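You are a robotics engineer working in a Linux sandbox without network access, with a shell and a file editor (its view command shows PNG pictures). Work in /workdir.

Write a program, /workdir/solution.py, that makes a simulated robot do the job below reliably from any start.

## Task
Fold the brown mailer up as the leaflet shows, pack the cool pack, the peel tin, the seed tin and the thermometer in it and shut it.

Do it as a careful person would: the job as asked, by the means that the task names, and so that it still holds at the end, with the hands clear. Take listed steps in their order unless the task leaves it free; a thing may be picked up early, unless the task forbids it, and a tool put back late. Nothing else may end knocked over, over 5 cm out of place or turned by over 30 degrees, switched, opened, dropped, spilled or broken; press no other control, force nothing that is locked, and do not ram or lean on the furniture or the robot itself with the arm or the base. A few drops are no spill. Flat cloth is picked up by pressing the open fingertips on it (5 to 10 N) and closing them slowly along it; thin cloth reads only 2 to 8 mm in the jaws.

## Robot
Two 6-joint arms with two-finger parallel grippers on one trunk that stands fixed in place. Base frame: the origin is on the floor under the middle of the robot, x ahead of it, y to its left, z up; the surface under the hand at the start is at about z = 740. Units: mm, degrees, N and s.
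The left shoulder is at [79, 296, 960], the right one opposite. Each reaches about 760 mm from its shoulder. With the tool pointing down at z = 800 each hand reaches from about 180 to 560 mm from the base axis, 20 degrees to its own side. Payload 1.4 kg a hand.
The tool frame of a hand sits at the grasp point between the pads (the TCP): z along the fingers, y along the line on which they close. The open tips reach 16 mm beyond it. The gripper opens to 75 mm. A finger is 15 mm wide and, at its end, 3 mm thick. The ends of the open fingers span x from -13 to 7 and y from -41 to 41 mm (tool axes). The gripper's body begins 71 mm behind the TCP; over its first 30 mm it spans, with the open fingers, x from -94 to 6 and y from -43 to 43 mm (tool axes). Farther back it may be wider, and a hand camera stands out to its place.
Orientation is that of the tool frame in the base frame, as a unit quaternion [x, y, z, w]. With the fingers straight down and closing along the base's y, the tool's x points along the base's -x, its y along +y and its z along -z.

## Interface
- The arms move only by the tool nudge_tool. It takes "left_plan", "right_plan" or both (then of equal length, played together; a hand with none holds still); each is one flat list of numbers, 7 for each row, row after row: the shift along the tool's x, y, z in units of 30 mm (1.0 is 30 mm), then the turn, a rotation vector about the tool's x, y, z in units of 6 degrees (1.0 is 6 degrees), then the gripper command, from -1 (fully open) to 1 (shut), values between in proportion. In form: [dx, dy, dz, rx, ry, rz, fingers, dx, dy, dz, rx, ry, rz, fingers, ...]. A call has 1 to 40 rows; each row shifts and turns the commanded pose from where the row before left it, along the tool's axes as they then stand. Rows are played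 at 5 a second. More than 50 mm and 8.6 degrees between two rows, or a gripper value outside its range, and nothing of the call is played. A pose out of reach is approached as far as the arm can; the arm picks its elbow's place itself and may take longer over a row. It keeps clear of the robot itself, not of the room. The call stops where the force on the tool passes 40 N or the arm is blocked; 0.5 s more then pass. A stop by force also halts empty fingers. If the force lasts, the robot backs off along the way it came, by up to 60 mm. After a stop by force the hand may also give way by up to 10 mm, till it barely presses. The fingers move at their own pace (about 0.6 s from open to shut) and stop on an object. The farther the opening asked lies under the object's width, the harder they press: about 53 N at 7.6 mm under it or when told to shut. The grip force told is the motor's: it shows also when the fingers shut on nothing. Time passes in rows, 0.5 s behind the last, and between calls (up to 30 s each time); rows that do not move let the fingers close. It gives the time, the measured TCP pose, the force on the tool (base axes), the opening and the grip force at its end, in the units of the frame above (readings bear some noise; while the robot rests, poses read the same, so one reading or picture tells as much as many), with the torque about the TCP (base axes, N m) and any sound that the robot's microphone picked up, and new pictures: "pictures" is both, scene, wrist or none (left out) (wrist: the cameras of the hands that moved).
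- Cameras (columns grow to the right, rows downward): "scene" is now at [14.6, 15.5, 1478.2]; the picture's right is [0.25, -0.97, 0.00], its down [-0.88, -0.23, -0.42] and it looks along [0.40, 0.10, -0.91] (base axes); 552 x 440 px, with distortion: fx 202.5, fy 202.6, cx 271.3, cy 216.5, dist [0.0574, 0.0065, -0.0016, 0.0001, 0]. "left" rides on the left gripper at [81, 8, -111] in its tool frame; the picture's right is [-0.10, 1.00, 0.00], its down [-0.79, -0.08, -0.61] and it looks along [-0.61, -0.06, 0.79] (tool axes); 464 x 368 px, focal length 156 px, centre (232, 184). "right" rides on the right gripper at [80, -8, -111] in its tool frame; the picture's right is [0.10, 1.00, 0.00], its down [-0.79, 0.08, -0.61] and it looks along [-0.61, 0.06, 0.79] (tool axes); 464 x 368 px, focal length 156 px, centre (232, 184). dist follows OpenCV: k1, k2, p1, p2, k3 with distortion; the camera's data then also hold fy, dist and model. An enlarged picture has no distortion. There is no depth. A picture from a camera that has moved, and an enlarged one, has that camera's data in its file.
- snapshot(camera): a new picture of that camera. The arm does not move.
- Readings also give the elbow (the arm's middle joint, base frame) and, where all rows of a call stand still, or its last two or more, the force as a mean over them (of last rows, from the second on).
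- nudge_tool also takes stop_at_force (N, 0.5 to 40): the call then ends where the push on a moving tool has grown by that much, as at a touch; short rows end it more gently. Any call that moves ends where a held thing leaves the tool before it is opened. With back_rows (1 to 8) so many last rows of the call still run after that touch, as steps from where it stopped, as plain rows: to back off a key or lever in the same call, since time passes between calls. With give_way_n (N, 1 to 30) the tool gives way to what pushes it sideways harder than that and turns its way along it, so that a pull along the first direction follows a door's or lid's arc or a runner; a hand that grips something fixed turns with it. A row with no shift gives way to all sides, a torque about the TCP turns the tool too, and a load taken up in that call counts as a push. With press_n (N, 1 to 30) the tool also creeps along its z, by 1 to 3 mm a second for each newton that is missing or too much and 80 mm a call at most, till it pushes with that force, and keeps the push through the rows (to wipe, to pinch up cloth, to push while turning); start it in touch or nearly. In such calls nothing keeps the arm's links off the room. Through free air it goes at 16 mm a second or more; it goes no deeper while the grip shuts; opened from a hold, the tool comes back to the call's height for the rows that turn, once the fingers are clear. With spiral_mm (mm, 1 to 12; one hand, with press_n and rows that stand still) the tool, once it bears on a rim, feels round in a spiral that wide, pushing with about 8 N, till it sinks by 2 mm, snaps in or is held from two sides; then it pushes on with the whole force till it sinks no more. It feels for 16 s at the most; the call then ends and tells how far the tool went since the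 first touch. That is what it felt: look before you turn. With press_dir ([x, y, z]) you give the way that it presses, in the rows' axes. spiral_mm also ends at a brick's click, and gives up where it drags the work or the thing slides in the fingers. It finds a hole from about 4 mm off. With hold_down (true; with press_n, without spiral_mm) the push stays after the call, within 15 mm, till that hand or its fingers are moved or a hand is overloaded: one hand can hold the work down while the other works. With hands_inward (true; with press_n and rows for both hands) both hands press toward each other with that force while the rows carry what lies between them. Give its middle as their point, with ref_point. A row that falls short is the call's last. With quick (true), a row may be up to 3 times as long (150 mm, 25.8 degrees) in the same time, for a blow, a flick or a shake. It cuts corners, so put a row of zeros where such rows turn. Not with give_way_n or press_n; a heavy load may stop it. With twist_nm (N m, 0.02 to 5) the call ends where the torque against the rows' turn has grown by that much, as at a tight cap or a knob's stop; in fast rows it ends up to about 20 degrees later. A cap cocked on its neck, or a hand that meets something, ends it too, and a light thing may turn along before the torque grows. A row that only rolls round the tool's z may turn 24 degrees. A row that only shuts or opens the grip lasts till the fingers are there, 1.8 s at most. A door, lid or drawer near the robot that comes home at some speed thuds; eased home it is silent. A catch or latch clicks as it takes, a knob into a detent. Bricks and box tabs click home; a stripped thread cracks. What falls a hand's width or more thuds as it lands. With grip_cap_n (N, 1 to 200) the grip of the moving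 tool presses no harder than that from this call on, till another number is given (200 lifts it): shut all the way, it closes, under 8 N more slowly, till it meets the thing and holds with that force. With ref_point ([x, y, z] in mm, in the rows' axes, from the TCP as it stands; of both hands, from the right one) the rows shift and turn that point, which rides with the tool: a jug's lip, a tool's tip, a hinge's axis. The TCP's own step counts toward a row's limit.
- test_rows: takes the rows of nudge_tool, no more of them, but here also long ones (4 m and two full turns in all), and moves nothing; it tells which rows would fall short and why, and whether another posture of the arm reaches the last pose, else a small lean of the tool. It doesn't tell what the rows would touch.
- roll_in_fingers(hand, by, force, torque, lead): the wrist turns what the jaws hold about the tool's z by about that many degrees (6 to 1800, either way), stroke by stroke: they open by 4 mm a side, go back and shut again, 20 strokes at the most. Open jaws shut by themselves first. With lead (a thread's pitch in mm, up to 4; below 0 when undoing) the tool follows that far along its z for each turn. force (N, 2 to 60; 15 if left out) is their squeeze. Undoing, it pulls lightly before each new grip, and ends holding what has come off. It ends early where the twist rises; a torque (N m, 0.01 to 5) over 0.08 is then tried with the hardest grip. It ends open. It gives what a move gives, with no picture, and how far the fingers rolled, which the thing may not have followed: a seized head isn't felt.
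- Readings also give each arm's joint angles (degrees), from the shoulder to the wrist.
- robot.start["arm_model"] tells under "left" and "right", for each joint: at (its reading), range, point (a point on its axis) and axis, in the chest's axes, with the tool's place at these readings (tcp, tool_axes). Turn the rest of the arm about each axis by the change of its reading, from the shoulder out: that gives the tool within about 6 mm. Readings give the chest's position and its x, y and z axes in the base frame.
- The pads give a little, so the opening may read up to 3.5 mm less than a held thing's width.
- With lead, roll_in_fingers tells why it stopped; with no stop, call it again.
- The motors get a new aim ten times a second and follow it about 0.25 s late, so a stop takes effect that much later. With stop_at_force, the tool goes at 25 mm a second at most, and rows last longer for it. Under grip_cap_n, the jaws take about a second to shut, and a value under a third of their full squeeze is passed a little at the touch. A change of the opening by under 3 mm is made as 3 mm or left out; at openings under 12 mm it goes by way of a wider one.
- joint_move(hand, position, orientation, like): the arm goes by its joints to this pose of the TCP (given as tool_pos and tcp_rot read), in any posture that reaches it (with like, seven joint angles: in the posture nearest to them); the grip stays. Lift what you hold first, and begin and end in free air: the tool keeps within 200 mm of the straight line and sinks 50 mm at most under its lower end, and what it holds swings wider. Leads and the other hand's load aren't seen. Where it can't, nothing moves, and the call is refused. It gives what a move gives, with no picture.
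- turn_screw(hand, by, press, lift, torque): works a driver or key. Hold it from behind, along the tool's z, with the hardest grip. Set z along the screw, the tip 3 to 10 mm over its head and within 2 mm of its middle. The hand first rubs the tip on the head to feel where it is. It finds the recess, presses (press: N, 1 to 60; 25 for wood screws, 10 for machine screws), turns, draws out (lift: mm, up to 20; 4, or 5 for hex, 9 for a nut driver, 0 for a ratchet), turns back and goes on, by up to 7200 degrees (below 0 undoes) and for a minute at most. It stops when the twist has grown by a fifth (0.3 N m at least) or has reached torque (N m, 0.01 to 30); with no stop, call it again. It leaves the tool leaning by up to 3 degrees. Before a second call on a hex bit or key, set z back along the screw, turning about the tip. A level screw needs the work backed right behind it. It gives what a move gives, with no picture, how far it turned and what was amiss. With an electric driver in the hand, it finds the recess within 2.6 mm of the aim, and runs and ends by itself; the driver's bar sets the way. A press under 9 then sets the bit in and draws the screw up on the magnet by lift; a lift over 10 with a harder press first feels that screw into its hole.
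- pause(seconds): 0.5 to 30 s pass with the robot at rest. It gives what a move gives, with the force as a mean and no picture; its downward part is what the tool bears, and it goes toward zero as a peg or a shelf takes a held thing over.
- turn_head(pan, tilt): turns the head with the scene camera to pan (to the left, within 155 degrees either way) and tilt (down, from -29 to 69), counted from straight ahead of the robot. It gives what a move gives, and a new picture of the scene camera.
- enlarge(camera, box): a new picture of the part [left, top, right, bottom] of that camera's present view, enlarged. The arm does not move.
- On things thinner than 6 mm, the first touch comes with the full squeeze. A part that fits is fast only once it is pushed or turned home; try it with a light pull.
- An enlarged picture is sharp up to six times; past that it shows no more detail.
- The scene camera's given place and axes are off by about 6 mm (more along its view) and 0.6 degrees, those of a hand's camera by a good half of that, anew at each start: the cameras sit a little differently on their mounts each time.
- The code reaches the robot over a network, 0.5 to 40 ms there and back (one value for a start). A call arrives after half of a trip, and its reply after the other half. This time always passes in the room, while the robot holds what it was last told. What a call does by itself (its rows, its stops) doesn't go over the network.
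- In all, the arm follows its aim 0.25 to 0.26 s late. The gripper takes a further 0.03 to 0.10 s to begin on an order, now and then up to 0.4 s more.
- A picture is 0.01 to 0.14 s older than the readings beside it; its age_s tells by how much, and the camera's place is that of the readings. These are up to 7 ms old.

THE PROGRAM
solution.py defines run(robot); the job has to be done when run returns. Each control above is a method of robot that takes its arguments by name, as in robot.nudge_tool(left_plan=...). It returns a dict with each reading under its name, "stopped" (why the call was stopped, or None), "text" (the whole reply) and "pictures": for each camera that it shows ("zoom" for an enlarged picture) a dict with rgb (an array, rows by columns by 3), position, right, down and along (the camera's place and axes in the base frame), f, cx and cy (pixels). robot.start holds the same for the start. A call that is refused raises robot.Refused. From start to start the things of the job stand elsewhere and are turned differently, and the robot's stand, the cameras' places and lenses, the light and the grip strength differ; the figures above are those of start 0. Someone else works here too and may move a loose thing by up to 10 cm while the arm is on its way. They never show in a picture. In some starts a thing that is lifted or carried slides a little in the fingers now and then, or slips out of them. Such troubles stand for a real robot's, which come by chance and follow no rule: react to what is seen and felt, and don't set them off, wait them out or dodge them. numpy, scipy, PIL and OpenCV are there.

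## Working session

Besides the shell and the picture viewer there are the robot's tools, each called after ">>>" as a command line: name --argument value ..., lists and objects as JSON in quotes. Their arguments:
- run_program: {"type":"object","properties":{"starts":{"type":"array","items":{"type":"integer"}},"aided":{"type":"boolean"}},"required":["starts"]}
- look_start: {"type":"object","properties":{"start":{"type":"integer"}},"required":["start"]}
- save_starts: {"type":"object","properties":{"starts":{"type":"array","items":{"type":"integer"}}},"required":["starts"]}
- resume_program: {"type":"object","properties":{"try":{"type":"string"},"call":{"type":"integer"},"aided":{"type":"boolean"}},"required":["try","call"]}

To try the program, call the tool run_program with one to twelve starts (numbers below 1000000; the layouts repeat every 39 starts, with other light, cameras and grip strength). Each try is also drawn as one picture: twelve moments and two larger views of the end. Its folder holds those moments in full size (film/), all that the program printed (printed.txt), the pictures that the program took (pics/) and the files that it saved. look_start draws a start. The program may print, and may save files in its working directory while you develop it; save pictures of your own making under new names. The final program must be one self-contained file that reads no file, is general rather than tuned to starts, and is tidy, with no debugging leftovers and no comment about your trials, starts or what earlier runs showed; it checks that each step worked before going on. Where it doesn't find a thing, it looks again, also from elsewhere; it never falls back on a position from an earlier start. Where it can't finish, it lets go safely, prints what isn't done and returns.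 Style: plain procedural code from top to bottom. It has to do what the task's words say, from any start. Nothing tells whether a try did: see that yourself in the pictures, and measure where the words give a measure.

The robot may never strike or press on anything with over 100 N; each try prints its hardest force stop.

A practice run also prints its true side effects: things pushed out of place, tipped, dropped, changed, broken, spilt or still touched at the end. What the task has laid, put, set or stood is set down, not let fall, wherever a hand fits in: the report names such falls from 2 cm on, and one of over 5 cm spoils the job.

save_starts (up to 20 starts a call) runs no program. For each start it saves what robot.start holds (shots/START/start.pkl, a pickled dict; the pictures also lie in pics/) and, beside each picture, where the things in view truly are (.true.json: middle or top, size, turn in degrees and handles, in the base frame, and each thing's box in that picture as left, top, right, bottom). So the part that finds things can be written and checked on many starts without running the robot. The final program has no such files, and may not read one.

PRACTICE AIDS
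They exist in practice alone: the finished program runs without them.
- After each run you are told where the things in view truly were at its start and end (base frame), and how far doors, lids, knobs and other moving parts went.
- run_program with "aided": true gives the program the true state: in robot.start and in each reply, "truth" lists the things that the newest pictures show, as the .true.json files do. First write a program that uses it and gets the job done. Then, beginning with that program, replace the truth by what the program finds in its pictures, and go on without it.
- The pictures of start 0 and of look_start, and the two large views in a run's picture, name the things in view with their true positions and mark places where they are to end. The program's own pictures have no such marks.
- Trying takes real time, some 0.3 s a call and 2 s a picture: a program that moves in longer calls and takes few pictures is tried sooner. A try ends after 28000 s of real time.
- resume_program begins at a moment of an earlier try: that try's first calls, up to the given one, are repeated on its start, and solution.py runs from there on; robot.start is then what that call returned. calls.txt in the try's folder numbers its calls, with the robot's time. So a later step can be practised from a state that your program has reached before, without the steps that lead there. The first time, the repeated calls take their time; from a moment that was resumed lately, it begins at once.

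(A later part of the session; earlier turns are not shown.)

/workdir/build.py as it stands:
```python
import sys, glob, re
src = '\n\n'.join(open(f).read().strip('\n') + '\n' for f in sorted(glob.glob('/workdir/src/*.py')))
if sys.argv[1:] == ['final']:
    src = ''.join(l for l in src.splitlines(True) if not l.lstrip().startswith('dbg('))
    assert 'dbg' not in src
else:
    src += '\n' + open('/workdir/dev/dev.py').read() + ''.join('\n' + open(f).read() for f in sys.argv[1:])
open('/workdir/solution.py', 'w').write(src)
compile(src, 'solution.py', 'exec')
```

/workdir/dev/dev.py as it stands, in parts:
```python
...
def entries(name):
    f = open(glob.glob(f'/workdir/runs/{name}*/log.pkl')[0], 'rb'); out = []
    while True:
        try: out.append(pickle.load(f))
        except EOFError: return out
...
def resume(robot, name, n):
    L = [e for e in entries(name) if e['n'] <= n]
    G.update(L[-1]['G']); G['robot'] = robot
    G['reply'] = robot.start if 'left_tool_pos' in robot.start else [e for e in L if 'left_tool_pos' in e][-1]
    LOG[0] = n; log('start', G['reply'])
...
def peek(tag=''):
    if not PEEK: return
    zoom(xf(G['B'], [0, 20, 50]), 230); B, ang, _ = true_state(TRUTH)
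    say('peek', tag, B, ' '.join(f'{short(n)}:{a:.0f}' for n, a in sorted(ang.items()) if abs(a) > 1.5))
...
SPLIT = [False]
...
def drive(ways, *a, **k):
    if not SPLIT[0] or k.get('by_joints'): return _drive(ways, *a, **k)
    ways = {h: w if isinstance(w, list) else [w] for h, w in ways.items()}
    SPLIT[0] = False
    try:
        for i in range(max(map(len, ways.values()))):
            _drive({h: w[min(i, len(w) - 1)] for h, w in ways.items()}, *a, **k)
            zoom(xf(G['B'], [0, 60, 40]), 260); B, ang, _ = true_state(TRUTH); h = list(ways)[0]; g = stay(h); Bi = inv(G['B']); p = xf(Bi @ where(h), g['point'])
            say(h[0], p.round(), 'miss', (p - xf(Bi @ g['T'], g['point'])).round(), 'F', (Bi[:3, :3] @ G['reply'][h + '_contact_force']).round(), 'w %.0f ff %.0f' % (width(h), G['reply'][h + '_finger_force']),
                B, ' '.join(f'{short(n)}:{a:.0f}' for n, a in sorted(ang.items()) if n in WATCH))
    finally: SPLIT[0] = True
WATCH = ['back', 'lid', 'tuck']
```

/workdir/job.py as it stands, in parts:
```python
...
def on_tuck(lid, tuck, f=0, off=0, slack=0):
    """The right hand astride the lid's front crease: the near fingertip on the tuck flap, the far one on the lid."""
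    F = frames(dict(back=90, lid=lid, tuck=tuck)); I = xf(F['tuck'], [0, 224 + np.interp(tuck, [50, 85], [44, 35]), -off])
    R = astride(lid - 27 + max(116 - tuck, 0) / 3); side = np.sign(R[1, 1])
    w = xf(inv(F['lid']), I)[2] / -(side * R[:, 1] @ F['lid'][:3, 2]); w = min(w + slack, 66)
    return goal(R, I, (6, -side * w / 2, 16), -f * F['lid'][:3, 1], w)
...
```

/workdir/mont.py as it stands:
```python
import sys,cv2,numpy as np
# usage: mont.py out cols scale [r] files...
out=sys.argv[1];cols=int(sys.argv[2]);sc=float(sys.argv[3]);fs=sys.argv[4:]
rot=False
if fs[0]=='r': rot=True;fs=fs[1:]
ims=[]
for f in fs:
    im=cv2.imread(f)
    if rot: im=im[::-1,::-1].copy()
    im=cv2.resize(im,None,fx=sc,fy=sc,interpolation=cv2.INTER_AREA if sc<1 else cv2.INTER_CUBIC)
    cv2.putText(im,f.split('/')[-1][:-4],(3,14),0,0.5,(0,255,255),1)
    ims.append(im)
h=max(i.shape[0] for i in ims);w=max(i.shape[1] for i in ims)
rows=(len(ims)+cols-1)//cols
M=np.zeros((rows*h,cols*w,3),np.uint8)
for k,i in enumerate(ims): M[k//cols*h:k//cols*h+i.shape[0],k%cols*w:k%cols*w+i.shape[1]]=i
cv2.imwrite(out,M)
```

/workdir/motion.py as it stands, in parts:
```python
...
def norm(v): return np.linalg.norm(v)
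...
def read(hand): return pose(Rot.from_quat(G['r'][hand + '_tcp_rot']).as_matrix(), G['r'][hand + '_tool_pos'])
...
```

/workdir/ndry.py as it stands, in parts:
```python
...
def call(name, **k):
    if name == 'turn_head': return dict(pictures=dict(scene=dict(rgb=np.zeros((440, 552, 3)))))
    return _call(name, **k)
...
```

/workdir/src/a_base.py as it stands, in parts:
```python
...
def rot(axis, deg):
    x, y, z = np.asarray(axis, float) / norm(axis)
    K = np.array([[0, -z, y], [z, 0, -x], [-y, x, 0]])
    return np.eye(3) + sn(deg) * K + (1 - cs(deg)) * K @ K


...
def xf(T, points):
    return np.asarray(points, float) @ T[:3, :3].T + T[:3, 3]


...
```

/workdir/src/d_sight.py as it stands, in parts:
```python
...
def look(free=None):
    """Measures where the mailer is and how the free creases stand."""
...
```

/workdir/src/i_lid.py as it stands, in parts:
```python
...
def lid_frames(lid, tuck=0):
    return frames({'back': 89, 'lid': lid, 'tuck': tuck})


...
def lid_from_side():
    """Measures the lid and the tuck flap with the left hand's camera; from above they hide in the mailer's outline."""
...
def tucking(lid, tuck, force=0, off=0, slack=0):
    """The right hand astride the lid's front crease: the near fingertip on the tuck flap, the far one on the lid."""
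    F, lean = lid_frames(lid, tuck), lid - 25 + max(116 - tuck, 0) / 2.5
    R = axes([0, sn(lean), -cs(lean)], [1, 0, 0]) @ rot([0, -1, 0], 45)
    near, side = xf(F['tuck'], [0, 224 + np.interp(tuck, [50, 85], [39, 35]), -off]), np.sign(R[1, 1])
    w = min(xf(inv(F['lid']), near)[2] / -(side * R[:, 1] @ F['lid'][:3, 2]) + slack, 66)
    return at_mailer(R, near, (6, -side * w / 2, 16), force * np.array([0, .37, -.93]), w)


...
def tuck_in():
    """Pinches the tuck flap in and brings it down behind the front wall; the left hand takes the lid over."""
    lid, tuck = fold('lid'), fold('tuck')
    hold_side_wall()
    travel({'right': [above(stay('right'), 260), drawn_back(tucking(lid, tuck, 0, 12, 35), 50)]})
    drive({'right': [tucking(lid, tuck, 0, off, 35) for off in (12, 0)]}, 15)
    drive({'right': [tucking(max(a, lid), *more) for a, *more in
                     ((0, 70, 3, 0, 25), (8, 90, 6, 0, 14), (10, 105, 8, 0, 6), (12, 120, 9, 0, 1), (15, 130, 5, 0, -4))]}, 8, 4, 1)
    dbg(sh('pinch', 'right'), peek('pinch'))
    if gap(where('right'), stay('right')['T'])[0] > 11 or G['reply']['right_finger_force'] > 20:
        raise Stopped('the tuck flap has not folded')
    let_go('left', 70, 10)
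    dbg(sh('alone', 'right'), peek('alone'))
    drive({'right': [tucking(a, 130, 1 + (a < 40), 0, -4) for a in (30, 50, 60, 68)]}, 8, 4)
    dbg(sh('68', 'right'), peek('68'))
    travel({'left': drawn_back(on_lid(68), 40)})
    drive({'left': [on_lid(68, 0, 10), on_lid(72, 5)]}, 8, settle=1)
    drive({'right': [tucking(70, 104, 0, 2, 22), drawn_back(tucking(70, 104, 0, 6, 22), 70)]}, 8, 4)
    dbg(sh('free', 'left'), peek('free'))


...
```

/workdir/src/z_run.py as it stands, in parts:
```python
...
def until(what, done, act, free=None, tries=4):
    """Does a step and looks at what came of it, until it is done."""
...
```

```bash
cd /workdir && ls runs/087_start22 | head -50; cat runs/086_start22/printed.txt | cut -c1-200 | head -30; python3 mont.py tmp/m.png 3 1 runs/087_start22/L533_zoom.png runs/087_start22/L535_zoom.png runs/087_start22/L537_zoom.png; cat nlib.py | head -80
```

```text
L491_zoom.png
L492_zoom.png
L494_left.png
L503_zoom.png
L507_zoom.png
L509_left.png
L515_zoom.png
L521_zoom.png
L523_left.png
L533_zoom.png
L535_zoom.png
L537_zoom.png
L541_zoom.png
L545_zoom.png
L548_zoom.png
L550_left.png
calls.txt
film
film.png
log.pkl
pics
printed.txt
say.txt
solution.py
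473 look [436.   0. -94.] err [-4.3  0.1  0.4] tilt 0 tuck:50/50 tR:83/92 tL:82/92
473 MARK shutting the lid t=984
475 side [436.   0. -94.] err [-4.3  0.1  0.4] tilt 0 tuck:50/50 tR:83/92 tL:82/92
484 pinch r [  2.5  17.  134.5] miss [ 2.5  7.8 -3.6] F [-2.7  8.9  1.2] w 27.8 ff 0.1
485 peek pinch [440.   0. -94.   0.] back:91 front:90 iL:86 lid:28 oL:90 tL:94 tR:92 tuck:49 wL:95 wR:98
486 alone r [  2.5  18.4 134.4] miss [ 2.5  9.1 -3.7] F [-2.1  6.7  1.1] w 27.8 ff 0.1
487 peek alone [440.   0. -94.   0.] back:91 iL:86 iR:87 lid:26 oL:90 tL:93 tR:92 tuck:49 wL:95 wR:98
488 68 r [  0.5 -36.9  66.7] miss [ 0.5 -2.5 -1.5] F [ 0.3 -1.3  5.2] w 27.8 ff 0.0
489 peek 68 [414.   2. -97.   0.] back:91 front:90 iR:87 lid:82 oR:90 tL:93 tR:92 tuck:49 wL:95 wR:98
492 free l [-53.  -14.8  77.7] miss [-3.  -5.1 -6.3] F [-1.6  0.9  1.6] w 0.0 ff 43.8
493 peek free [388.  -8. -97.   0.] back:91 feR:90 iL:86 lid:64 oL:90 tL:93 tR:92 tuck:48 wL:95 wR:98
496 90 l [-53.4 -20.1  58.4] miss [-3.4 -6.  -3.6] F [-4.2  1.5 13.1] w 0.0 ff 43.8
497 peek 90 [388.  -8. -97.   0.] back:91 front:90 iL:86 lid:86 oL:90 tL:93 tR:92 tuck:44 wL:95 wR:98
500 look [384.  -9. -96.] err [-4.3 -0.6  0.6] tilt 0 lid:60 tuck:14/44 feR:81/90 tR:83/92 tL:82/93
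502 side [384.  -9. -96.] err [-4.3 -0.6  0.6] tilt 0 lid:55/53 tuck:38/44 tR:83/92 tL:82/93
503 AGAIN shutting the lid
510 open r [ 66.9  79.5 165.6] miss [ 2.9 -0.8 -4.7] F [-0.3 -7.2 -0.1] w 0.0 ff 43.3
511 peek open [390. -10. -95.   1.] back:90 front:90 iL:86 lid:-20 oL:90 tL:94 tR:92 tuck:40 wL:95 wR:98
515 look [386. -10. -95.] err [-4.2  0.1 -0.1] tilt 0 lid:6/7 tuck:41/40 tR:83/92 tL:82/93 iL:94/86
517 side [386. -10. -95.] err [-4.2  0.1 -0.1] tilt 0 lid:6/7 tuck:42/40 tR:83/92 tL:82/93 iL:94/86
518 AGAIN shutting the lid
526 pinch r [  3.7  13.9 133.3] miss [ 3.7  4.6 -4.9] F [ 0.1  4.3 -0.1] w 28.0 ff 0.0
527 peek pinch [390. -10. -95.   0.] back:90 front:90 iL:86 lid:32 oL:90 tL:94 tR:92 tuck:49 wL:95 wR:98
528 alone r [  3.4  14.9 133.4] miss [ 3.4  5.6 -4.7] F [-1.3  2.3 -0.5] w 28.0 ff 0.1
529 peek alone [390. -10. -95.   0.] back:90 iL:86 iR:88 lid:31 oL:90 tL:93 tR:92 tuck:49 wL:95 wR:98
530 68 r [  1.3 -35.6  66.7] miss [ 1.3 -1.1 -1.5] F [1.6 0.1 5. ] w 28.0 ff 0.1
531 peek 68 [382.  -8. -95.   0.] back:91 front:90 feR:90 iR:88 lid:84 tL:93 tR:92 tuck:47 wL:95 wR:98
534 free l [-52.8 -11.7  78.9] miss [-2.8 -1.9 -5. ] F [-1.7  0.1  2.8] w 0.0 ff 43.8
535 peek free [373. -10. -95.   5.] back:91 front:90 iL:86 lid:70 oL:90 tL:93 tR:92 tuck:43 wL:95 wR:98
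538 90 l [-52.6 -13.5  59. ] miss [-2.6  0.6 -3. ] F [-5.1  2.9 13.5] w 0.0 ff 44.3
import glob
for f in sorted(glob.glob('/workdir/src/*.py')) + ['/workdir/dev/dev.py']: exec(compile(open(f).read(), f, 'exec'))
exec(open('/workdir/top.py').read().split("if __name__")[0])
DRY = True
class Replay:
    """Serves the logged replies in order."""
    def __init__(s, name):
        s.name = name; s.E = {e['n']: e for e in entries(name) if e['kind'] != 'mark'}; s.start = s.get(min(s.E)); s.n = min(s.E)
    def get(s, n):
        e = {k: v for k, v in s.E[n].items() if k not in ('G', 'kind', 'n', 'args')}
        if len(e.get('pictures', {})) == 1: e['pictures'] = {next(iter(e['pictures'])): picture(s.name, s.E[n])}
        return e
    def __getattr__(s, a):
        def f(**k):
            s.n += 1
            while s.E[s.n]['kind'] != a: s.n += 1
            return s.get(s.n)
        return f
def at(name, n, E=None):
    """G as it was at a call, and that call's picture."""
    E = E or entries(name); L = [e for e in E if e['n'] <= n and e['kind'] != 'mark']
    G.update(L[-1]['G']); G['reply'] = [e for e in L if 'left_tool_pos' in e][-1]; TRUTH[:] = L[-1].get('truth') or []; LOG[0] = n + 1
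    if not L[-1].get('pictures'): return
    p = picture(name, L[-1]); c = L[-1]['args']['camera']
    return dict(p, pose=camera(p) @ G['eye'] if c == 'scene' else where(c) @ mount(c, G[c]['errors']))
def draw(p, B, folds, im=None, col=(0, 255, 0)):
    im = p['rgb'][..., ::-1].copy() if im is None else im
    for T, loop in zip(frames(folds).values(), LOOPS): cv2.polylines(im, [np.int32(project(p, xf(B @ T, loop)) * 16)], True, col, 1, cv2.LINE_AA, 4)
    return im
def montage(ims, cols, scale=1, out='/workdir/tmp/m.png'):
    h, w = max(i.shape[0] for i in ims), max(i.shape[1] for i in ims); ims = [cv2.copyMakeBorder(i, 0, h - i.shape[0], 0, w - i.shape[1], 0) for i in ims]
    ims += [ims[0] * 0] * (-len(ims) % cols)
    cv2.imwrite(out, cv2.resize(np.vstack([np.hstack(ims[i:i + cols]) for i in range(0, len(ims), cols)]), None, fx=scale, fy=scale, interpolation=cv2.INTER_AREA))
```

View /workdir/tmp/m.png

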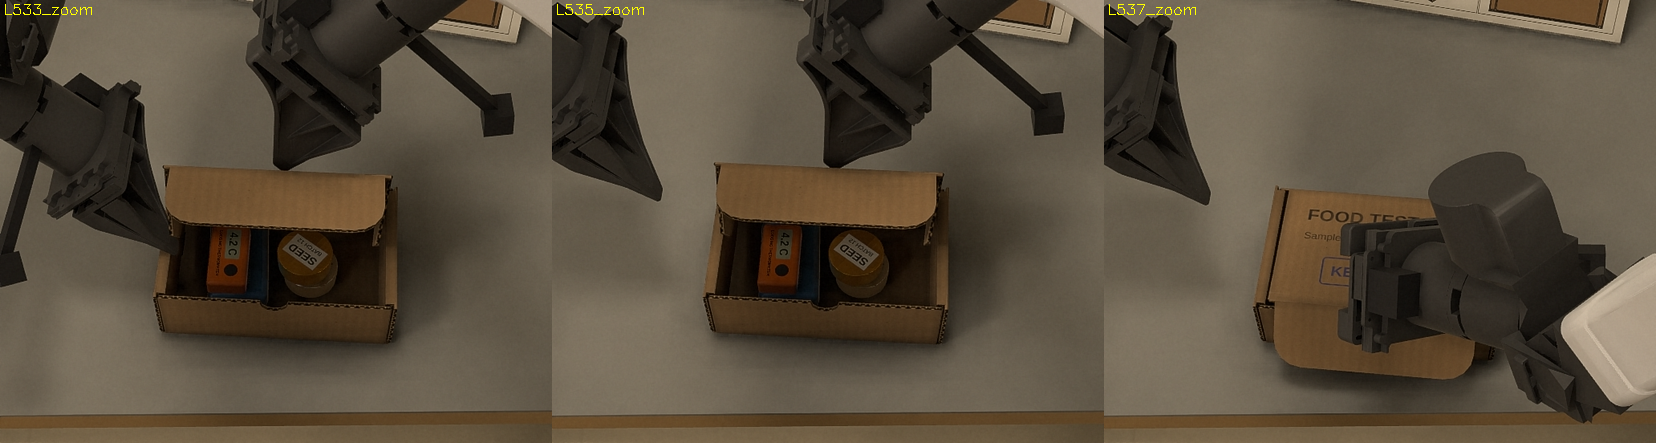

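```bash
cd /workdir && for r in 078_start24 079_start14 079_start5 079_start22 083_start22 084_start22 085_start22; do echo == $r; f=runs/$r/say.txt; [ -f $f ] || f=runs/$r/printed.txt; awk '/shutting the lid/{p=1} p' $f | grep -E "pinch|70 r|68 r|peek|look|side" | cut -c1-150 | head -12; done; grep -n "shutting the lid" runs/079_start{14,5}/printed.txt
```

```text
== 078_start24
461 side [399.  -1. -86.] err [-3.6 -1.3 -0.1] tilt 0 lid:6/1 tuck:49/51
465 pinch r [  0.7  -1.3 140.1] miss [ 0.7 -5.5 -0.4] F [-1.   4.1  4.3] w 34.3 ff 6.0
466 peek pinch [409.   2. -85.   0.] back:91 front:90 iR:91 lid:25 oR:90 tL:87 tR:89 tuck:111 wL:95 wR:96
467 70 r [  0.2 -41.9  60.7] miss [ 0.2 -2.4 -3.2] F [ 0.4 -1.2  4.5] w 33.8 ff 2.8
468 peek 70 [415.   4. -86.   0.] front:90 feR:90 iR:91 lid:75 oR:90 tL:87 tR:88 tuck:101 wL:95 wR:96
471 peek 72 [417.   4. -85.   0.] front:90 feR:90 iL:93 lid:77 oL:90 tL:87 tR:88 tuck:100 wL:95 wR:96
473 peek free [417.   4. -85.   0.] back:91 front:90 iL:93 lid:77 oL:90 tL:87 tR:88 tuck:100 wL:95 wR:96
477 peek 90 [417.   3. -85.   0.] back:91 front:89 iL:93 lid:91 oL:90 tL:87 tR:88 tuck:88 wL:95 wR:96
480 look [413.   2. -86.] err [-4.3 -1.1 -0.9] tilt 0 lid:80 tuck:79
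482 side [413.   2. -86.] err [-4.3 -1.1 -0.9] tilt 0 lid:92/91 tuck:73/88
== 079_start14
442 side [396.   5. -88.] err [1.5 6.4 0.5] tilt 0 lid:5/2 tuck:50/50 tL:82/92 iL:96/87
446 pinch r [ -0.4  -6.2 142. ] miss [ -0.4 -10.5   1.5] F [-1.1  4.2  4.6] w 32.2 ff 1.3
450 look [397.   3. -88.] err [1.5 6.7 0.5] tilt 0 lid:6 tuck:57 feR:81/90 tL:82/92 iL:96/87
452 side [397.   3. -88.] err [1.5 6.7 0.5] tilt 0 lid:7/4 tuck:58/57 tL:82/92 iL:96/87
456 pinch r [ -0.5   4.5 140.7] miss [-0.5  0.2  0.2] F [-2.7  6.4  2.6] w 30.8 ff 2.6
457 70 r [ -0.9 -41.5  62.2] miss [-0.9 -2.  -1.7] F [ 0.7 -1.2  4.6] w 30.9 ff 3.0
466 look [404.   5. -87.] err [1.2 6.7 0.5] tilt 0 lid:63 tuck:98 feR:81/90 tL:82/92 iL:96/87
468 side [404.   5. -87.] err [1.2 6.7 0.5] tilt 0 lid:92/91 tuck:74/88 tL:82/92 iL:96/87
== 079_start5
515 side [399.  -1. -93.] err [-1.  -2.7 -0.8] tilt 0 lid:2/1 tuck:52/50 tL:77/89 iL:101/90
519 pinch r [ -1.   -0.4 142. ] miss [-1.  -4.6  1.5] F [-1.2  5.2  5.7] w 30.8 ff 4.0
520 70 r [  0.2 -43.   61.7] miss [ 0.2 -3.5 -2.2] F [-0.4 -0.   3. ] w 30.4 ff 0.0
529 look [411.   0. -92.] err [ 0.  -2.5 -0.2] tilt 0 lid:91 tuck:84 tL:77/89 iL:101/90
531 side [411.   0. -92.] err [ 0.  -2.5 -0.2] tilt 0 lid:92/92 tuck:82/88 tL:77/89 iL:101/90
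== 079_start22
474 side [436.   1. -94.] err [-4.3  0.5  0.4] tilt 0 lid:2/2 tuck:50/50 tL:82/92
478 pinch r [ -0.   -0.3 141.1] miss [-0.  -4.6  0.6] F [-2.3  5.   3.6] w 32.5 ff 2.7
480 70 r [  0.2 -39.1  60.8] miss [ 0.2  0.4 -3.1] F [ 1.7 -2.2  4.3] w 32.0 ff 0.1
491 look [469.   1. -94.] err [-4.7 -0.1  0.4] tilt 0 lid:90 tuck:84 feR:81/90 tR:83/92 tL:82/92
493 side [469.   1. -94.] err [-4.7 -0.1  0.4] tilt 0 lid:56/54 tuck:34/38 tL:82/92
497 pinch r [  2.  -26.7  86. ] miss [ 2.  10.3  4.3] F [ 3.  -3.3  3.1] w 32.2 ff 0.0
501 look [503.   0. -90.] err [-3.7 -0.8 -0.3] tilt 0 lid:55 tuck:40 feR:81/90 tR:83/92 tL:82/92
503 side [503.   0. -90.] err [-3.7 -0.8 -0.3] tilt 0 lid:55/54 tuck:43/48 tL:82/92
507 pinch r [  2.6 -25.4  86.8] miss [ 2.6 11.2  3.4] F [ 1.6 -3.5  1.4] w 33.0 ff 0.2
511 look [543.   2. -86.] err [-4.5 -0.5 -0.1] tilt 0 lid:55 tuck:49/50 feR:81/90 tR:83/92 tL:82/92
513 side [543.   2. -86.] err [-4.5 -0.5 -0.1] tilt 0 lid:55/54 tuck:49/50 tL:82/92
517 pinch r [  3.2 -23.9  89.1] miss [ 3.2 12.4  4.5] F [ 0.5 -2.1  2.9] w 32.8 ff 0.0
== 083_start22
475 side [436.   0. -94.] err [-4.3  0.1  0.4] tilt 0 tuck:50/50 tL:82/92
479 pinch r [ -1.   -0.7 142.3] miss [-1.  -5.   1.8] F [-2.6  5.7  3.5] w 32.5 ff 3.5
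480 peek pinch [457.   2. -96.   0.] back:90 front:90 iR:87 lid:30 oR:90 tL:92 tR:92 tuck:92 wL:95 wR:98
482 70 r [  1.1 -40.2  61.3] miss [ 1.1 -0.7 -2.6] F [0.5 0.  5. ] w 32.0 ff 0.1
483 peek 70 [471.  -1. -96.   0.] front:90 feL:90 feR:90 iR:87 lid:76 tL:92 tR:92 tuck:64 wL:95 wR:98
486 peek 72 [474.  -1. -96.   0.] front:90 feL:90 feR:90 iL:87 lid:78 oL:90 tL:92 tuck:52 wL:95 wR:98
488 peek free [474.  -1. -96.   0.] back:91 beL:90 front:90 feL:90 iL:87 lid:78 oL:90 tL:92 tuck:51 wL:95
493 peek 90 [474.  -1. -96.   0.] back:91 beL:90 front:91 feL:90 iL:87 lid:87 oL:90 tL:92 tuck:29 wL:95
497 look [470.  -1. -96.] err [-4.3 -0.5 -0.2] tilt 0 lid:55 tuck:41 feR:81/90 tR:83/92 tL:82/92
499 side [470.  -1. -96.] err [-4.3 -0.5 -0.2] tilt 0 lid:55/54 tuck:39/39 tL:82/92
== 084_start22
475 side [436.   0. -94.] err [-4.3  0.1  0.4] tilt 0 tuck:50/50 tR:83/92 tL:82/92
480 pinch r [  0.3   4.  162.5] miss [ 0.3 -1.7 21.1] F [12.   2.2 26.5] w 32.5 ff 1.9
481 peek pinch [439.   0. -94.   0.] back:88 front:89 iL:87 lid:19 oL:90 tL:92 tR:92 tuck:59 wL:95 wR:98
487 look [ 419.   15. -106.] err [-4.  -0.6  0.9] tilt 0 tuck:38 feR:81/90 tR:83/91 tL:82/92
489 side [ 419.   15. -106.] err [-4.  -0.6  0.9] tilt 0 lid:4/4 tuck:30/28 tR:83/91 tL:82/92
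495 peek tuck [ 424.   15. -107.    0.] back:88 front:90 iL:88 lid:-17 oL:90 tL:92 tR:91 tuck:98 wL:95 wR:98
501 look [ 421.   13. -106.] err [-5.1  0.1  0.6] tilt 0 tuck:50 feR:81/90 tR:83/91 tL:82/92
503 side [ 421.   13. -106.] err [-5.1  0.1  0.6] tilt 0 tuck:51/49 tR:83/91 tL:82/92
508 pinch r [  1.8  -3.4 143. ] miss [ 1.8 -9.   1.5] F [-2.9  3.2  4. ] w 32.2 ff 1.8
509 peek pinch [ 426.   13. -107.    0.] back:90 front:90 iL:88 lid:25 oL:90 tL:92 tR:91 tuck:109 wL:95 wR:98
512 peek alone [ 433.   12. -109.    0.] back:90 front:90 iL:88 lid:24 oL:90 tL:92 tR:91 tuck:110 wL:95 wR:98
513 70 r [ -0.8 -41.1  62.9] miss [-0.8 -1.6 -1.1] F [ 0.7 -0.2  4.1] w 32.2 ff 1.0
== 085_start22
494 side [469.   1. -94.] err [-4.7 -0.1  0.4] tilt 0 lid:56/54 tuck:35/38 tR:83/92 tL:82/92
503 peek open [474.   1. -94.   2.] back:89 front:91 iL:86 lid:-20 oL:90 tL:94 tR:92 tuck:39 wL:95 wR:98
507 look [471.   2. -93.] err [-3.4 -0.3 -0.4] tilt 0 lid:5 tuck:32/39 tR:83/92 tL:82/93 iL:94/86
509 side [471.   2. -93.] err [-3.4 -0.3 -0.4] tilt 0 lid:5/3 tuck:35/39 tR:83/92 tL:82/93 iL:94/86
515 peek tuck [474.   3. -94.   0.] back:88 front:90 iL:86 lid:-20 oL:90 tL:93 tR:92 tuck:101 wL:95 wR:98
521 look [472.   3. -93.] err [-4.6 -0.1  0.6] tilt 0 tuck:54 feR:81/90 tR:83/92 tL:82/93
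523 side [472.   3. -93.] err [-4.6 -0.1  0.6] tilt 0 tuck:55/53 tR:83/92 tL:82/93
528 pinch r [ -1.8  -0.6 148.5] miss [-1.8 -6.3  7.1] F [ 0.   2.9 10. ] w 32.5 ff 1.7
529 peek pinch [476.   3. -93.   0.] back:88 front:89 iL:87 lid:36 oL:90 tL:92 tR:91 tuck:6 wL:95 wR:98
532 peek alone [ 470.   11. -103.    0.] back:91 iL:87 iR:88 lid:22 oL:90 tL:92 tR:91 tuck:25 wL:94 wR:98
533 70 r [ -0.7 -40.7  63.4] miss [-0.7 -1.2 -0.5] F [ 0.4 -0.2  4.6] w 32.0 ff 0.0
534 peek 70 [ 453.    9. -109.    0.] back:91 front:90 feR:90 iR:88 lid:85 oR:90 tR:91 tuck:26 wL:94 wR:98
runs/079_start14/printed.txt:164:440 MARK shutting the lid t=910
runs/079_start14/printed.txt:167:446 FAILED shutting the lid the tuck flap has not folded
runs/079_start5/printed.txt:175:513 MARK shutting the lid t=1031
```

```bash
cd /workdir && python3 - <<'E'
import re
s=open('src/i_lid.py').read()
s=s.replace("lid - 25 + max(116 - tuck, 0) / 2.5","lid - 27 + max(116 - tuck, 0) / 3").replace("rot([0, -1, 0], 45)\n    near","rot([0, -1, 0], 38)\n    near")
s=s.replace("force * np.array([0, .37, -.93]), w)","-force * F['lid'][:3, 1], w)")
s=s.replace("((0, 70, 3, 0, 25), (8, 90, 6, 0, 14), (10, 105, 8, 0, 6), (12, 120, 9, 0, 1), (15, 130, 5, 0, -4))","((8, 70, 2, 0, 25), (12, 90, 5, 0, 14), (13, 105, 7, 0, 8), (14, 118, 8, 0, 4), (16, 125, 5, 0, -5))")
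s=s.replace("tucking(a, 130, 1 + (a < 40), 0, -4)","tucking(a, 125, 1 + (a < 40), 0, -5)")
open('src/i_lid.py','w').write(s)
E
cat > tmp/r1.py <<'E'
PEEK = True
def run0(robot):
    resume(robot, '079_start22', 472 if robot.start['time'] < 1000 else 491)
    look({'lid': (-10, 91), 'tuck': (0, 100)})
    lid_from_side()
    global hold_side_wall
    h = hold_side_wall
    def hold_side_wall():
        h(); SPLIT[0] = True
    tuck_in()
def run(robot):
    try: run0(robot)
    except (Stopped, Unfinished) as w: print('no', w)
E
python3 build.py tmp/r1.py
```

```text
(no output)
```

>>> resume_program --try "079_start22" --call 472 --aided true

```text
start 22: the program ran to its end; ended at 1041 s after 51 calls; force stops 0; side effects: post box lid is still touched; picture: runs/088_start22/film.png
truly, at the start (base frame, mm): brown mailer middle [491.0, 126.0, 741.0], turned -117.0 degrees; cool pack middle [465.0, 388.0, 749.0], turned -63.0 degrees; brown mailer inside top [494.0, 124.0, 743.0], turned -117.0 degrees; peel tin middle [591.0, 403.0, 749.0], turned -72.0 degrees; seed tin middle [416.0, -138.0, 749.0], turned 22.0 degrees; thermometer middle [488.0, -252.0, 748.0], turned -174.0 degrees; brown mailer right inner wall middle [407.0, -41.0, 741.0], turned to 0.0 degrees (shut 90.0, open 0.0); brown mailer right wall top middle [422.0, -13.0, 741.0], turned to 0.0 degrees (shut 90.0, open 0.0); brown mailer right outer wall middle [436.0, 16.0, 741.0], turned to -0.0 degrees (shut 90.0, open 0.0); brown mailer right front ear middle [364.0, 61.0, 741.0], turned to -0.0 degrees (shut 90.0, open 0.0); brown mailer right back ear middle [515.0, -14.0, 741.0], turned to 0.0 degrees (shut 90.0, open 0.0); brown mailer front wall middle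 [414.0, 164.0, 741.0], turned to 0.0 degrees (shut 90.0, open 0.0); brown mailer right lid wing middle [597.0, -43.0, 741.0], turned to 0.0 degrees (shut 90.0, open 0.0); brown mailer back wall middle [567.0, 88.0, 741.0], turned to -0.0 degrees (shut 90.0, open 0.0); brown mailer lid middle [642.0, 50.0, 741.0], turned to -0.0 degrees (shut 90.0, open 0.0); brown mailer left front ear middle [467.0, 266.0, 741.0], turned to -0.0 degrees (shut 90.0, open 0.0)
truly, at the end (base frame, mm): brown mailer middle [456.0, 3.0, 741.0], turned -92.0 degrees; cool pack middle [468.0, 38.0, 752.0], turned 1.0 degrees; brown mailer inside top [460.0, 3.0, 743.0], turned -92.0 degrees; peel tin middle [460.0, -23.0, 752.0], turned -56.0 degrees; seed tin middle [461.0, -20.0, 770.0], turned 51.0 degrees; thermometer middle [460.0, 44.0, 769.0], turned 178.0 degrees; brown mailer left lid wing middle [455.0, 84.0, 790.0], turned to 94.8 degrees (shut 90.0, open 0.0); brown mailer left wall top middle [460.0, 94.0, 799.0], turned to 92.8 degrees (shut 90.0, open 0.0); brown mailer lid middle [457.0, 3.0, 810.0], turned to 77.2 degrees (shut 90.0, open 0.0); brown mailer tuck flap middle [403.0, 5.0, 796.0], turned to 99.8 degrees (shut 90.0, open 0.0); brown mailer left inner wall middle [459.0, 90.0, 771.0], turned to 86.5 degrees (shut 90.0, open 0.0); brown mailer left outer wall middle [460.0, 97.0, 771.0], turned to 89.5 degrees (shut 90.0, open 0.0); brown mailer front wall middle [400.0, 6.0, 770.0], turned to 89.5 degrees (shut 90.0, open 0.0); brown mailer back wall middle [512.0, 1.0, 771.0], turned to 91.3 degrees (shut 90.0, open 0.0); brown mailer right wall top middle [453.0, -87.0, 799.0], turned to 91.9 degrees (shut 90.0, open 0.0); brown mailer right lid wing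 middle [449.0, -76.0, 790.0], turned to 96.9 degrees (shut 90.0, open 0.0)
truly, parts that move: brown mailer right inner wall turns from 90 (shut) to 0 (open) degrees: 0 at the start, 0 to 87.4 on the way, 87.4 at the end; brown mailer right wall top turns from 90 (shut) to 0 (open) degrees: 0 at the start, 0 to 91.9 on the way, 91.9 at the end; brown mailer right outer wall turns from 90 (shut) to 0 (open) degrees: -0 at the start, -0 to 89.5 on the way, 89.5 at the end; brown mailer right front ear turns from 90 (shut) to 0 (open) degrees: -0 at the start, -0 to 89.5 on the way, 89.5 at the end; brown mailer right back ear turns from 90 (shut) to 0 (open) degrees: 0 at the start, 0 to 0 on the way, 0 at the end; brown mailer front wall turns from 90 (shut) to 0 (open) degrees: 0 at the start, 0 to 89.5 on the way, 89.5 at the end; brown mailer right lid wing turns from 90 (shut) to 0 (open) degrees: 0 at the start, 0 to 97.8 on the way, 96.9 at the end; brown mailer back wall turns from 90 (shut) to 0 (open) degrees: -0 at the start, -0 to 91.3 on the way, 91.3 at the end
9
490 r [  2.  -0. 164.] miss [ 2. -2.  3.] F [-0.  1.  5.] w 52 ff 0 [440.   0. -94.   0.] back:90 lid:16 tuck:76
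492 r [  4.  -3. 150.] miss [ 4. -6. -2.] F [  5. -10.   3.] w 46 ff 1 [440.   0. -94.   0.] back:90 lid:20 tuck:98
494 r [  4.  -3. 144.] miss [ 4. -8. -1.] F [ 1. -1.  6.] w 41 ff 1 [440.   0. -94.   0.] back:90 lid:22 tuck:109
495 STOPPED stopped in row 2 (right hand): the held thing left the tool; the commanded pose 
496 STOPPED stopped in row 4 (right hand): the held thing left the tool; the commanded pose 
498 r [  2.  -0. 140.] miss [ 2. -6.  1.] F [  6. -10.   4.] w 29 ff 2 [440.   0. -94.   0.] back:90 lid:21 tuck:121
498 pinch r [  2.1  -0.3 140.3] miss [ 2.1 -5.8  1. ] F [ 5.5 -9.7  3.6] w 29.2 ff 2.1
499 peek pinch [440.   0. -94.   0.] back:90 front:90 iL:86 lid:21 oL:90 tL:93 tR:92 tuck:121 wL:95 wR:97
501 l [-87.  -9.  56.] miss [ 3. -1.  1.] F [ 2.  6. -2.] w 0 ff 44 [441.   1. -94.   0.] back:90 lid:21 tuck:122
503 l [-136.   -6.  111.] miss [-1.  2. -4.] F [ 0.  1. -3.] w 0 ff 44 [441.   2. -94.   0.] back:90 lid:20 tuck:122
503 alone r [  1.2   1.7 140.1] miss [ 1.2 -3.9  0.9] F [ 3.7 -7.1  3.8] w 29.2 ff 1.7
504 peek alone [441.   2. -94.   0.] back:90 front:90 iL:86 lid:20 oL:90 tL:93 tR:92 tuck:122 wL:95 wR:97
506 r [  1. -19. 123.] miss [ 1. -6. -2.] F [-2.  3.  2.] w 30 ff 2 [442.   2. -94.   0.] back:91 lid:35 tuck:124
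508 r [  1. -33.  94.] miss [ 1. -3. -2.] F [-3.  4.  1.] w 30 ff 3 [445.   3. -94.   0.] lid:54 tuck:122
510 r [  1. -35.  80.] miss [ 1.  0. -1.] F [ 1. -1.  4.] w 29 ff 2 [448.   3. -94.   0.] lid:61 tuck:120
512 r [  0. -36.  65.] miss [ 0.  1. -2.] F [ 1. -1.  5.] w 30 ff 3 [452.   3. -94.   0.] lid:70 tuck:116
512 68 r [  0.5 -36.4  65.3] miss [ 0.5  1.  -2.3] F [ 1.  -1.   4.8] w 29.5 ff 3.0
513 peek 68 [452.   4. -94.   0.] front:90 feR:90 iR:87 lid:69 oL:90 tL:93 tR:92 tuck:116 wL:95 wR:97
516 l [-50.  -4.  93.] miss [ 0. -0. -4.] F [-1. -7.  0.] w 0 ff 44 [453.   4. -95.   0.] lid:69 tuck:116
518 l [-50. -10.  77.] miss [ 0. -0. -7.] F [1. 4. 4.] w 0 ff 44 [456.   3. -92.   0.] lid:76 tuck:100
520 r [  3. -53.  59.] miss [ 3. -0. -5.] F [-3.  5. -3.] w 61 ff 0 [456.   3. -92.   0.] lid:77 tuck:100
522 r [ 43. -94. 102.] miss [-0.  2. -1.] F [-2.  3. -3.] w 61 ff 0 [456.   3. -92.   0.] back:91 lid:77 tuck:100
522 free l [-49.5 -10.1  76.7] miss [ 0.5 -0.4 -7.3] F [0.7 3.4 2.5] w 0.0 ff 43.6
523 peek free [456.   3. -92.   0.] back:91 front:90 iL:86 lid:77 oL:90 tL:93 tR:92 tuck:100 wL:95 wR:97
```

```bash
cd /workdir && head -12 runs/088_start22/printed.txt | cut -c1-200
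```

```text
473 look [436.   0. -94.] err [-4.3  0.1  0.4] tilt 0 tuck:50/50 tR:83/92 tL:82/92
475 side [436.   0. -94.] err [-4.3  0.1  0.4] tilt 0 tuck:50/50 tR:83/92 tL:82/92
481 TILTED right 2
484 r [  1.  34. 204.] miss [ 1. -1.  0.] F [1. 0. 2.] w 57 ff 0 [440.   0. -94.   0.] back:90 lid:2 tuck:50
486 r [  1.  25. 195.] miss [ 1. -2.  0.] F [-3.  9.  2.] w 65 ff 0 [440.   0. -94.   0.] back:90 lid:2 tuck:50
488 r [  2.   7. 177.] miss [ 2. -2. -0.] F [-3.  9.  4.] w 62 ff 0 [440.   0. -94.   0.] back:90 lid:13 tuck:59
490 r [  2.  -0. 164.] miss [ 2. -2.  3.] F [-0.  1.  5.] w 52 ff 0 [440.   0. -94.   0.] back:90 lid:16 tuck:76
492 r [  4.  -3. 150.] miss [ 4. -6. -2.] F [  5. -10.   3.] w 46 ff 1 [440.   0. -94.   0.] back:90 lid:20 tuck:98
494 r [  4.  -3. 144.] miss [ 4. -8. -1.] F [ 1. -1.  6.] w 41 ff 1 [440.   0. -94.   0.] back:90 lid:22 tuck:109
495 STOPPED stopped in row 2 (right hand): the held thing left the tool; the commanded pose 
496 STOPPED stopped in row 4 (right hand): the held thing left the tool; the commanded pose 
498 r [  2.  -0. 140.] miss [ 2. -6.  1.] F [  6. -10.   4.] w 29 ff 2 [440.   0. -94.   0.] back:90 lid:21 tuck:121
```

```bash
cd /workdir && python3 - <<'E'
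s=open('src/i_lid.py').read()
s=s.replace("((8, 70, 2, 0, 25), (12, 90, 5, 0, 14), (13, 105, 7, 0, 8), (14, 118, 8, 0, 4), (16, 125, 5, 0, -5))","((14, 58, 2, 0, 30), (19, 74, 4, 0, 22), (21, 90, 6, 0, 14), (22, 105, 7, 0, 8), (23, 118, 8, 0, 4), (25, 125, 5, 0, -5))")
s=s.replace("for a in (30, 50, 60, 68)","for a in (35, 50, 60, 68)")
open('src/i_lid.py','w').write(s)
s=open('dev/dev.py').read()
s=s.replace("""if n in WATCH))""","""if n in WATCH), 'd %.0f off %.0f' % tuple(xf(inv(lid_frames(ang.get('lid', 0), ang.get('tuck', 0))['tuck']), p)[1:] - [224, 0]))""")
open('dev/dev.py','w').write(s)
E
python3 build.py tmp/r1.py
```

```text
(no output)
```

>>> resume_program --try "079_start22" --call 472 --aided true

```text
start 22: the program ran to its end; ended at 1037 s after 51 calls; force stops 0; side effects: post box lid is still touched; picture: runs/089_start22/film.png
truly, at the start (base frame, mm): brown mailer middle [491.0, 126.0, 741.0], turned -117.0 degrees; cool pack middle [465.0, 388.0, 749.0], turned -63.0 degrees; brown mailer inside top [494.0, 124.0, 743.0], turned -117.0 degrees; peel tin middle [591.0, 403.0, 749.0], turned -72.0 degrees; seed tin middle [416.0, -138.0, 749.0], turned 22.0 degrees; thermometer middle [488.0, -252.0, 748.0], turned -174.0 degrees; brown mailer right inner wall middle [407.0, -41.0, 741.0], turned to 0.0 degrees (shut 90.0, open 0.0); brown mailer right wall top middle [422.0, -13.0, 741.0], turned to 0.0 degrees (shut 90.0, open 0.0); brown mailer right outer wall middle [436.0, 16.0, 741.0], turned to -0.0 degrees (shut 90.0, open 0.0); brown mailer right front ear middle [364.0, 61.0, 741.0], turned to -0.0 degrees (shut 90.0, open 0.0); brown mailer right back ear middle [515.0, -14.0, 741.0], turned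 to 0.0 degrees (shut 90.0, open 0.0); brown mailer front wall middle [414.0, 164.0, 741.0], turned to 0.0 degrees (shut 90.0, open 0.0); brown mailer right lid wing middle [597.0, -43.0, 741.0], turned to 0.0 degrees (shut 90.0, open 0.0); brown mailer back wall middle [567.0, 88.0, 741.0], turned to -0.0 degrees (shut 90.0, open 0.0); brown mailer lid middle [642.0, 50.0, 741.0], turned to -0.0 degrees (shut 90.0, open 0.0); brown mailer left front ear middle [467.0, 266.0, 741.0], turned to -0.0 degrees (shut 90.0, open 0.0)
truly, at the end (base frame, mm): brown mailer middle [443.0, 2.0, 741.0], turned -94.0 degrees; cool pack middle [457.0, 36.0, 752.0], turned -1.0 degrees; brown mailer inside top [447.0, 2.0, 743.0], turned -94.0 degrees; peel tin middle [447.0, -25.0, 752.0], turned -57.0 degrees; seed tin middle [448.0, -21.0, 770.0], turned 50.0 degrees; thermometer middle [449.0, 44.0, 769.0], turned 177.0 degrees; brown mailer left lid wing middle [443.0, 83.0, 795.0], turned to 94.9 degrees (shut 90.0, open 0.0); brown mailer left wall top middle [448.0, 92.0, 799.0], turned to 92.8 degrees (shut 90.0, open 0.0); brown mailer lid middle [445.0, 2.0, 815.0], turned to 72.5 degrees (shut 90.0, open 0.0); brown mailer tuck flap middle [391.0, 5.0, 804.0], turned to 102.0 degrees (shut 90.0, open 0.0); brown mailer left inner wall middle [448.0, 88.0, 771.0], turned to 86.4 degrees (shut 90.0, open 0.0); brown mailer left outer wall middle [448.0, 96.0, 771.0], turned to 89.5 degrees (shut 90.0, open 0.0); brown mailer front wall middle [386.0, 6.0, 770.0], turned to 89.5 degrees (shut 90.0, open 0.0); brown mailer back wall middle [498.0, -1.0, 771.0], turned to 91.3 degrees (shut 90.0, open 0.0); brown mailer right lid wing middle [433.0, -77.0, 795.0], turned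 to 96.9 degrees (shut 90.0, open 0.0); brown mailer right wall top middle [437.0, -88.0, 799.0], turned to 91.8 degrees (shut 90.0, open 0.0)
truly, parts that move: brown mailer right inner wall turns from 90 (shut) to 0 (open) degrees: 0 at the start, 0 to 87.5 on the way, 87.5 at the end; brown mailer right wall top turns from 90 (shut) to 0 (open) degrees: 0 at the start, 0 to 91.9 on the way, 91.8 at the end; brown mailer right outer wall turns from 90 (shut) to 0 (open) degrees: -0 at the start, -0 to 89.5 on the way, 89.5 at the end; brown mailer right front ear turns from 90 (shut) to 0 (open) degrees: -0 at the start, -0 to 89.5 on the way, 89.5 at the end; brown mailer right back ear turns from 90 (shut) to 0 (open) degrees: 0 at the start, 0 to 0 on the way, 0 at the end; brown mailer front wall turns from 90 (shut) to 0 (open) degrees: 0 at the start, 0 to 89.5 on the way, 89.5 at the end; brown mailer right lid wing turns from 90 (shut) to 0 (open) degrees: 0 at the start, 0 to 97.8 on the way, 96.9 at the end; brown mailer back wall turns from 90 (shut) to 0 (open) degrees: -0 at the start, -0 to 91.3 on the way, 91.3 at the end
8 tuck:74 d 36 off 1
492 r [  4. -14. 148.] miss [ 4. -1. -3.] F [ 4. -8.  2.] w 52 ff 0 [440.   0. -94.   0.] back:90 lid:22 tuck:92 d 35 off 1
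494 r [  4. -13. 139.] miss [ 4. -2. -3.] F [ 4. -9.  3.] w 46 ff 1 [440.   0. -94.   0.] back:90 lid:24 tuck:105 d 35 off 1
496 r [  4. -10. 131.] miss [ 4. -3. -4.] F [ 0. -3.  5.] w 40 ff 1 [440.   0. -94.   0.] back:90 lid:26 tuck:119 d 35 off 0
498 r [  2.  -5. 128.] miss [ 2.  1. -2.] F [1. 0. 2.] w 30 ff 2 [440.   0. -94.   0.] back:91 lid:24 tuck:132 d 37 off -3
498 pinch r [  2.   -4.8 128.2] miss [ 2.   1.5 -2. ] F [1.4 0.1 1.5] w 30.5 ff 2.3
499 peek pinch [440.   0. -94.   0.] back:91 front:90 iL:86 lid:24 oL:90 tL:94 tR:92 tuck:132 wL:95 wR:97
501 l [-86. -10.  58.] miss [ 4. -2.  3.] F [-0. -0. -3.] w 0 ff 44 [440.   0. -94.   0.] back:91 lid:22 tuck:134 d 106 off 18
503 l [-134.   -5.  117.] miss [1. 3. 2.] F [ 1.  1. -3.] w 0 ff 44 [440.   0. -94.   0.] back:91 lid:22 tuck:134 d 51 off -2
503 alone r [  1.4  -2.6 128.4] miss [ 1.4  3.7 -1.7] F [-1.6  6.2  3.9] w 29.8 ff 1.3
504 peek alone [440.   0. -94.   0.] back:91 front:90 iL:86 lid:22 oL:90 tL:93 tR:92 tuck:134 wL:95 wR:97
506 r [  2. -16. 118.] miss [2. 2. 0.] F [-2.  5.  2.] w 29 ff 2 [438.   0. -94.   0.] back:91 lid:31 tuck:135 d 40 off -7
508 r [  1. -29.  98.] miss [1. 1. 2.] F [0. 3. 2.] w 29 ff 2 [439.   1. -94.   0.] back:91 lid:45 tuck:135 d 40 off -8
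510 r [  1. -34.  84.] miss [1. 1. 3.] F [ 1. -1.  5.] w 29 ff 2 [439.   2. -94.   0.] back:91 lid:54 tuck:134 d 40 off -8
512 r [  0. -38.  68.] miss [ 0. -0.  0.] F [1. 0. 6.] w 30 ff 3 [441.   3. -94.   0.] back:91 lid:65 tuck:132 d 39 off -7
512 68 r [  0.4 -37.7  68.1] miss [ 0.4 -0.2  0.5] F [1.1 0.4 5.5] w 29.5 ff 2.7
513 peek 68 [441.   3. -94.   0.] back:91 front:90 feR:90 iR:88 lid:65 tL:93 tR:92 tuck:133 wL:95 wR:97
516 l [-50.  -3.  99.] miss [-0.  1.  1.] F [-2. -6.  0.] w 0 ff 44 [441.   3. -94.   0.] lid:64 tuck:132 d 19 off 34
518 l [-49. -12.  82.] miss [ 1. -3. -2.] F [-1.  3.  4.] w 0 ff 44 [442.   2. -94.   0.] lid:71 tuck:126 d 23 off 29
520 r [  3. -54.  61.] miss [ 3. -2. -3.] F [-3.  3. -3.] w 61 ff 0 [443.   2. -94.   0.] lid:72 tuck:102 d 34 off -3
522 r [ 42. -95. 103.] miss [-1.  1.  1.] F [-2.  3. -2.] w 61 ff 0 [443.   2. -94.   0.] back:91 lid:72 tuck:102 d -4 off -48
522 free l [-49.5 -12.5  80.9] miss [ 0.5 -2.7 -3. ] F [-0.3  1.5  2.9] w 0.0 ff 44.1
523 peek free [443.   2. -94.   0.] back:91 front:90 iL:86 lid:72 oL:90 tL:93 tR:92 tuck:102 wL:95 wR:97
```

```bash
cd /workdir && head -12 runs/089_start22/printed.txt | cut -c1-200
```

```text
473 look [436.   0. -94.] err [-4.3  0.1  0.4] tilt 0 tuck:50/50 tR:83/92 tL:82/92
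475 side [436.   0. -94.] err [-4.3  0.1  0.4] tilt 0 tuck:50/50 tR:83/92 tL:82/92
481 TILTED right 2
484 r [  1.  34. 204.] miss [ 1. -1.  0.] F [ 0. -1.  3.] w 57 ff 0 [440.   0. -94.   0.] back:90 lid:2 tuck:50 d 40 off -11
486 r [  0.  28. 194.] miss [ 0.  0. -1.] F [-4. 11.  2.] w 65 ff 0 [440.   0. -94.   0.] back:90 lid:2 tuck:50 d 37 off -1
488 r [  2.  -3. 179.] miss [ 2. -1. -1.] F [-3.  7.  3.] w 62 ff 0 [440.   0. -94.   0.] back:90 lid:14 tuck:56 d 38 off 2
490 r [  2. -11. 163.] miss [ 2.  1. -1.] F [-4.  6.  4.] w 59 ff 0 [440.   0. -94.   0.] back:90 lid:18 tuck:74 d 36 off 1
492 r [  4. -14. 148.] miss [ 4. -1. -3.] F [ 4. -8.  2.] w 52 ff 0 [440.   0. -94.   0.] back:90 lid:22 tuck:92 d 35 off 1
494 r [  4. -13. 139.] miss [ 4. -2. -3.] F [ 4. -9.  3.] w 46 ff 1 [440.   0. -94.   0.] back:90 lid:24 tuck:105 d 35 off 1
496 r [  4. -10. 131.] miss [ 4. -3. -4.] F [ 0. -3.  5.] w 40 ff 1 [440.   0. -94.   0.] back:90 lid:26 tuck:119 d 35 off 0
498 r [  2.  -5. 128.] miss [ 2.  1. -2.] F [1. 0. 2.] w 30 ff 2 [440.   0. -94.   0.] back:91 lid:24 tuck:132 d 37 off -3
498 pinch r [  2.   -4.8 128.2] miss [ 2.   1.5 -2. ] F [1.4 0.1 1.5] w 30.5 ff 2.3
```

```bash
cd /workdir && cat > tmp/r1.py <<'E'
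PEEK = True
def run0(robot):
    t = robot.start['time']
    for name, n in ('079_start22', 472), ('079_start22', 491), ('079_start14', 439), ('079_start5', 512), ('074_start24', 458):
        e = [e for e in entries(name) if e['n'] <= n and 'left_tool_pos' in e and e['kind'] != 'mark'][-1]
        if abs(e['time'] - t) < 3 and norm(np.array(e['left_tool_pos']) - robot.start['left_tool_pos']) < .5: break
    else: print('unknown'); return
    resume(robot, name, n)
    look({'lid': (-10, 91), 'tuck': (0, 100)})
    until('shutting the lid', lambda: lid_from_side() > 85, shut_lid, {'lid': (-10, 91), 'tuck': (0, 100)}, 4)
    call('pause', seconds=30); peek('end')
def run(robot):
    try: run0(robot)
    except (Stopped, Unfinished) as w: print('no', w)
E
python3 build.py tmp/r1.py; sed -n 438,444p runs/079_start14/calls.txt | cut -c1-100; sed -n 511,516p runs/079_start5/calls.txt | cut -c1-100;  sed -n 470,475p runs/079_start22/calls.txt | cut -c1-100
```

```text
438 906.8 s nudge_tool
439 909.9 s nudge_tool
440 909.9 s enlarge
441 916.3 s nudge_tool
442 916.3 s snapshot
443 923.6 s nudge_tool
444 926.6 s nudge_tool
511 1027.8 s nudge_tool
512 1030.7 s nudge_tool
513 1030.7 s enlarge
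514 1036.8 s nudge_tool
515 1036.8 s snapshot
516 1043.5 s nudge_tool
470 981.5 s nudge_tool
471 984.4 s nudge_tool
472 984.4 s enlarge
473 991.4 s nudge_tool
474 991.4 s snapshot
475 998.4 s nudge_tool
```

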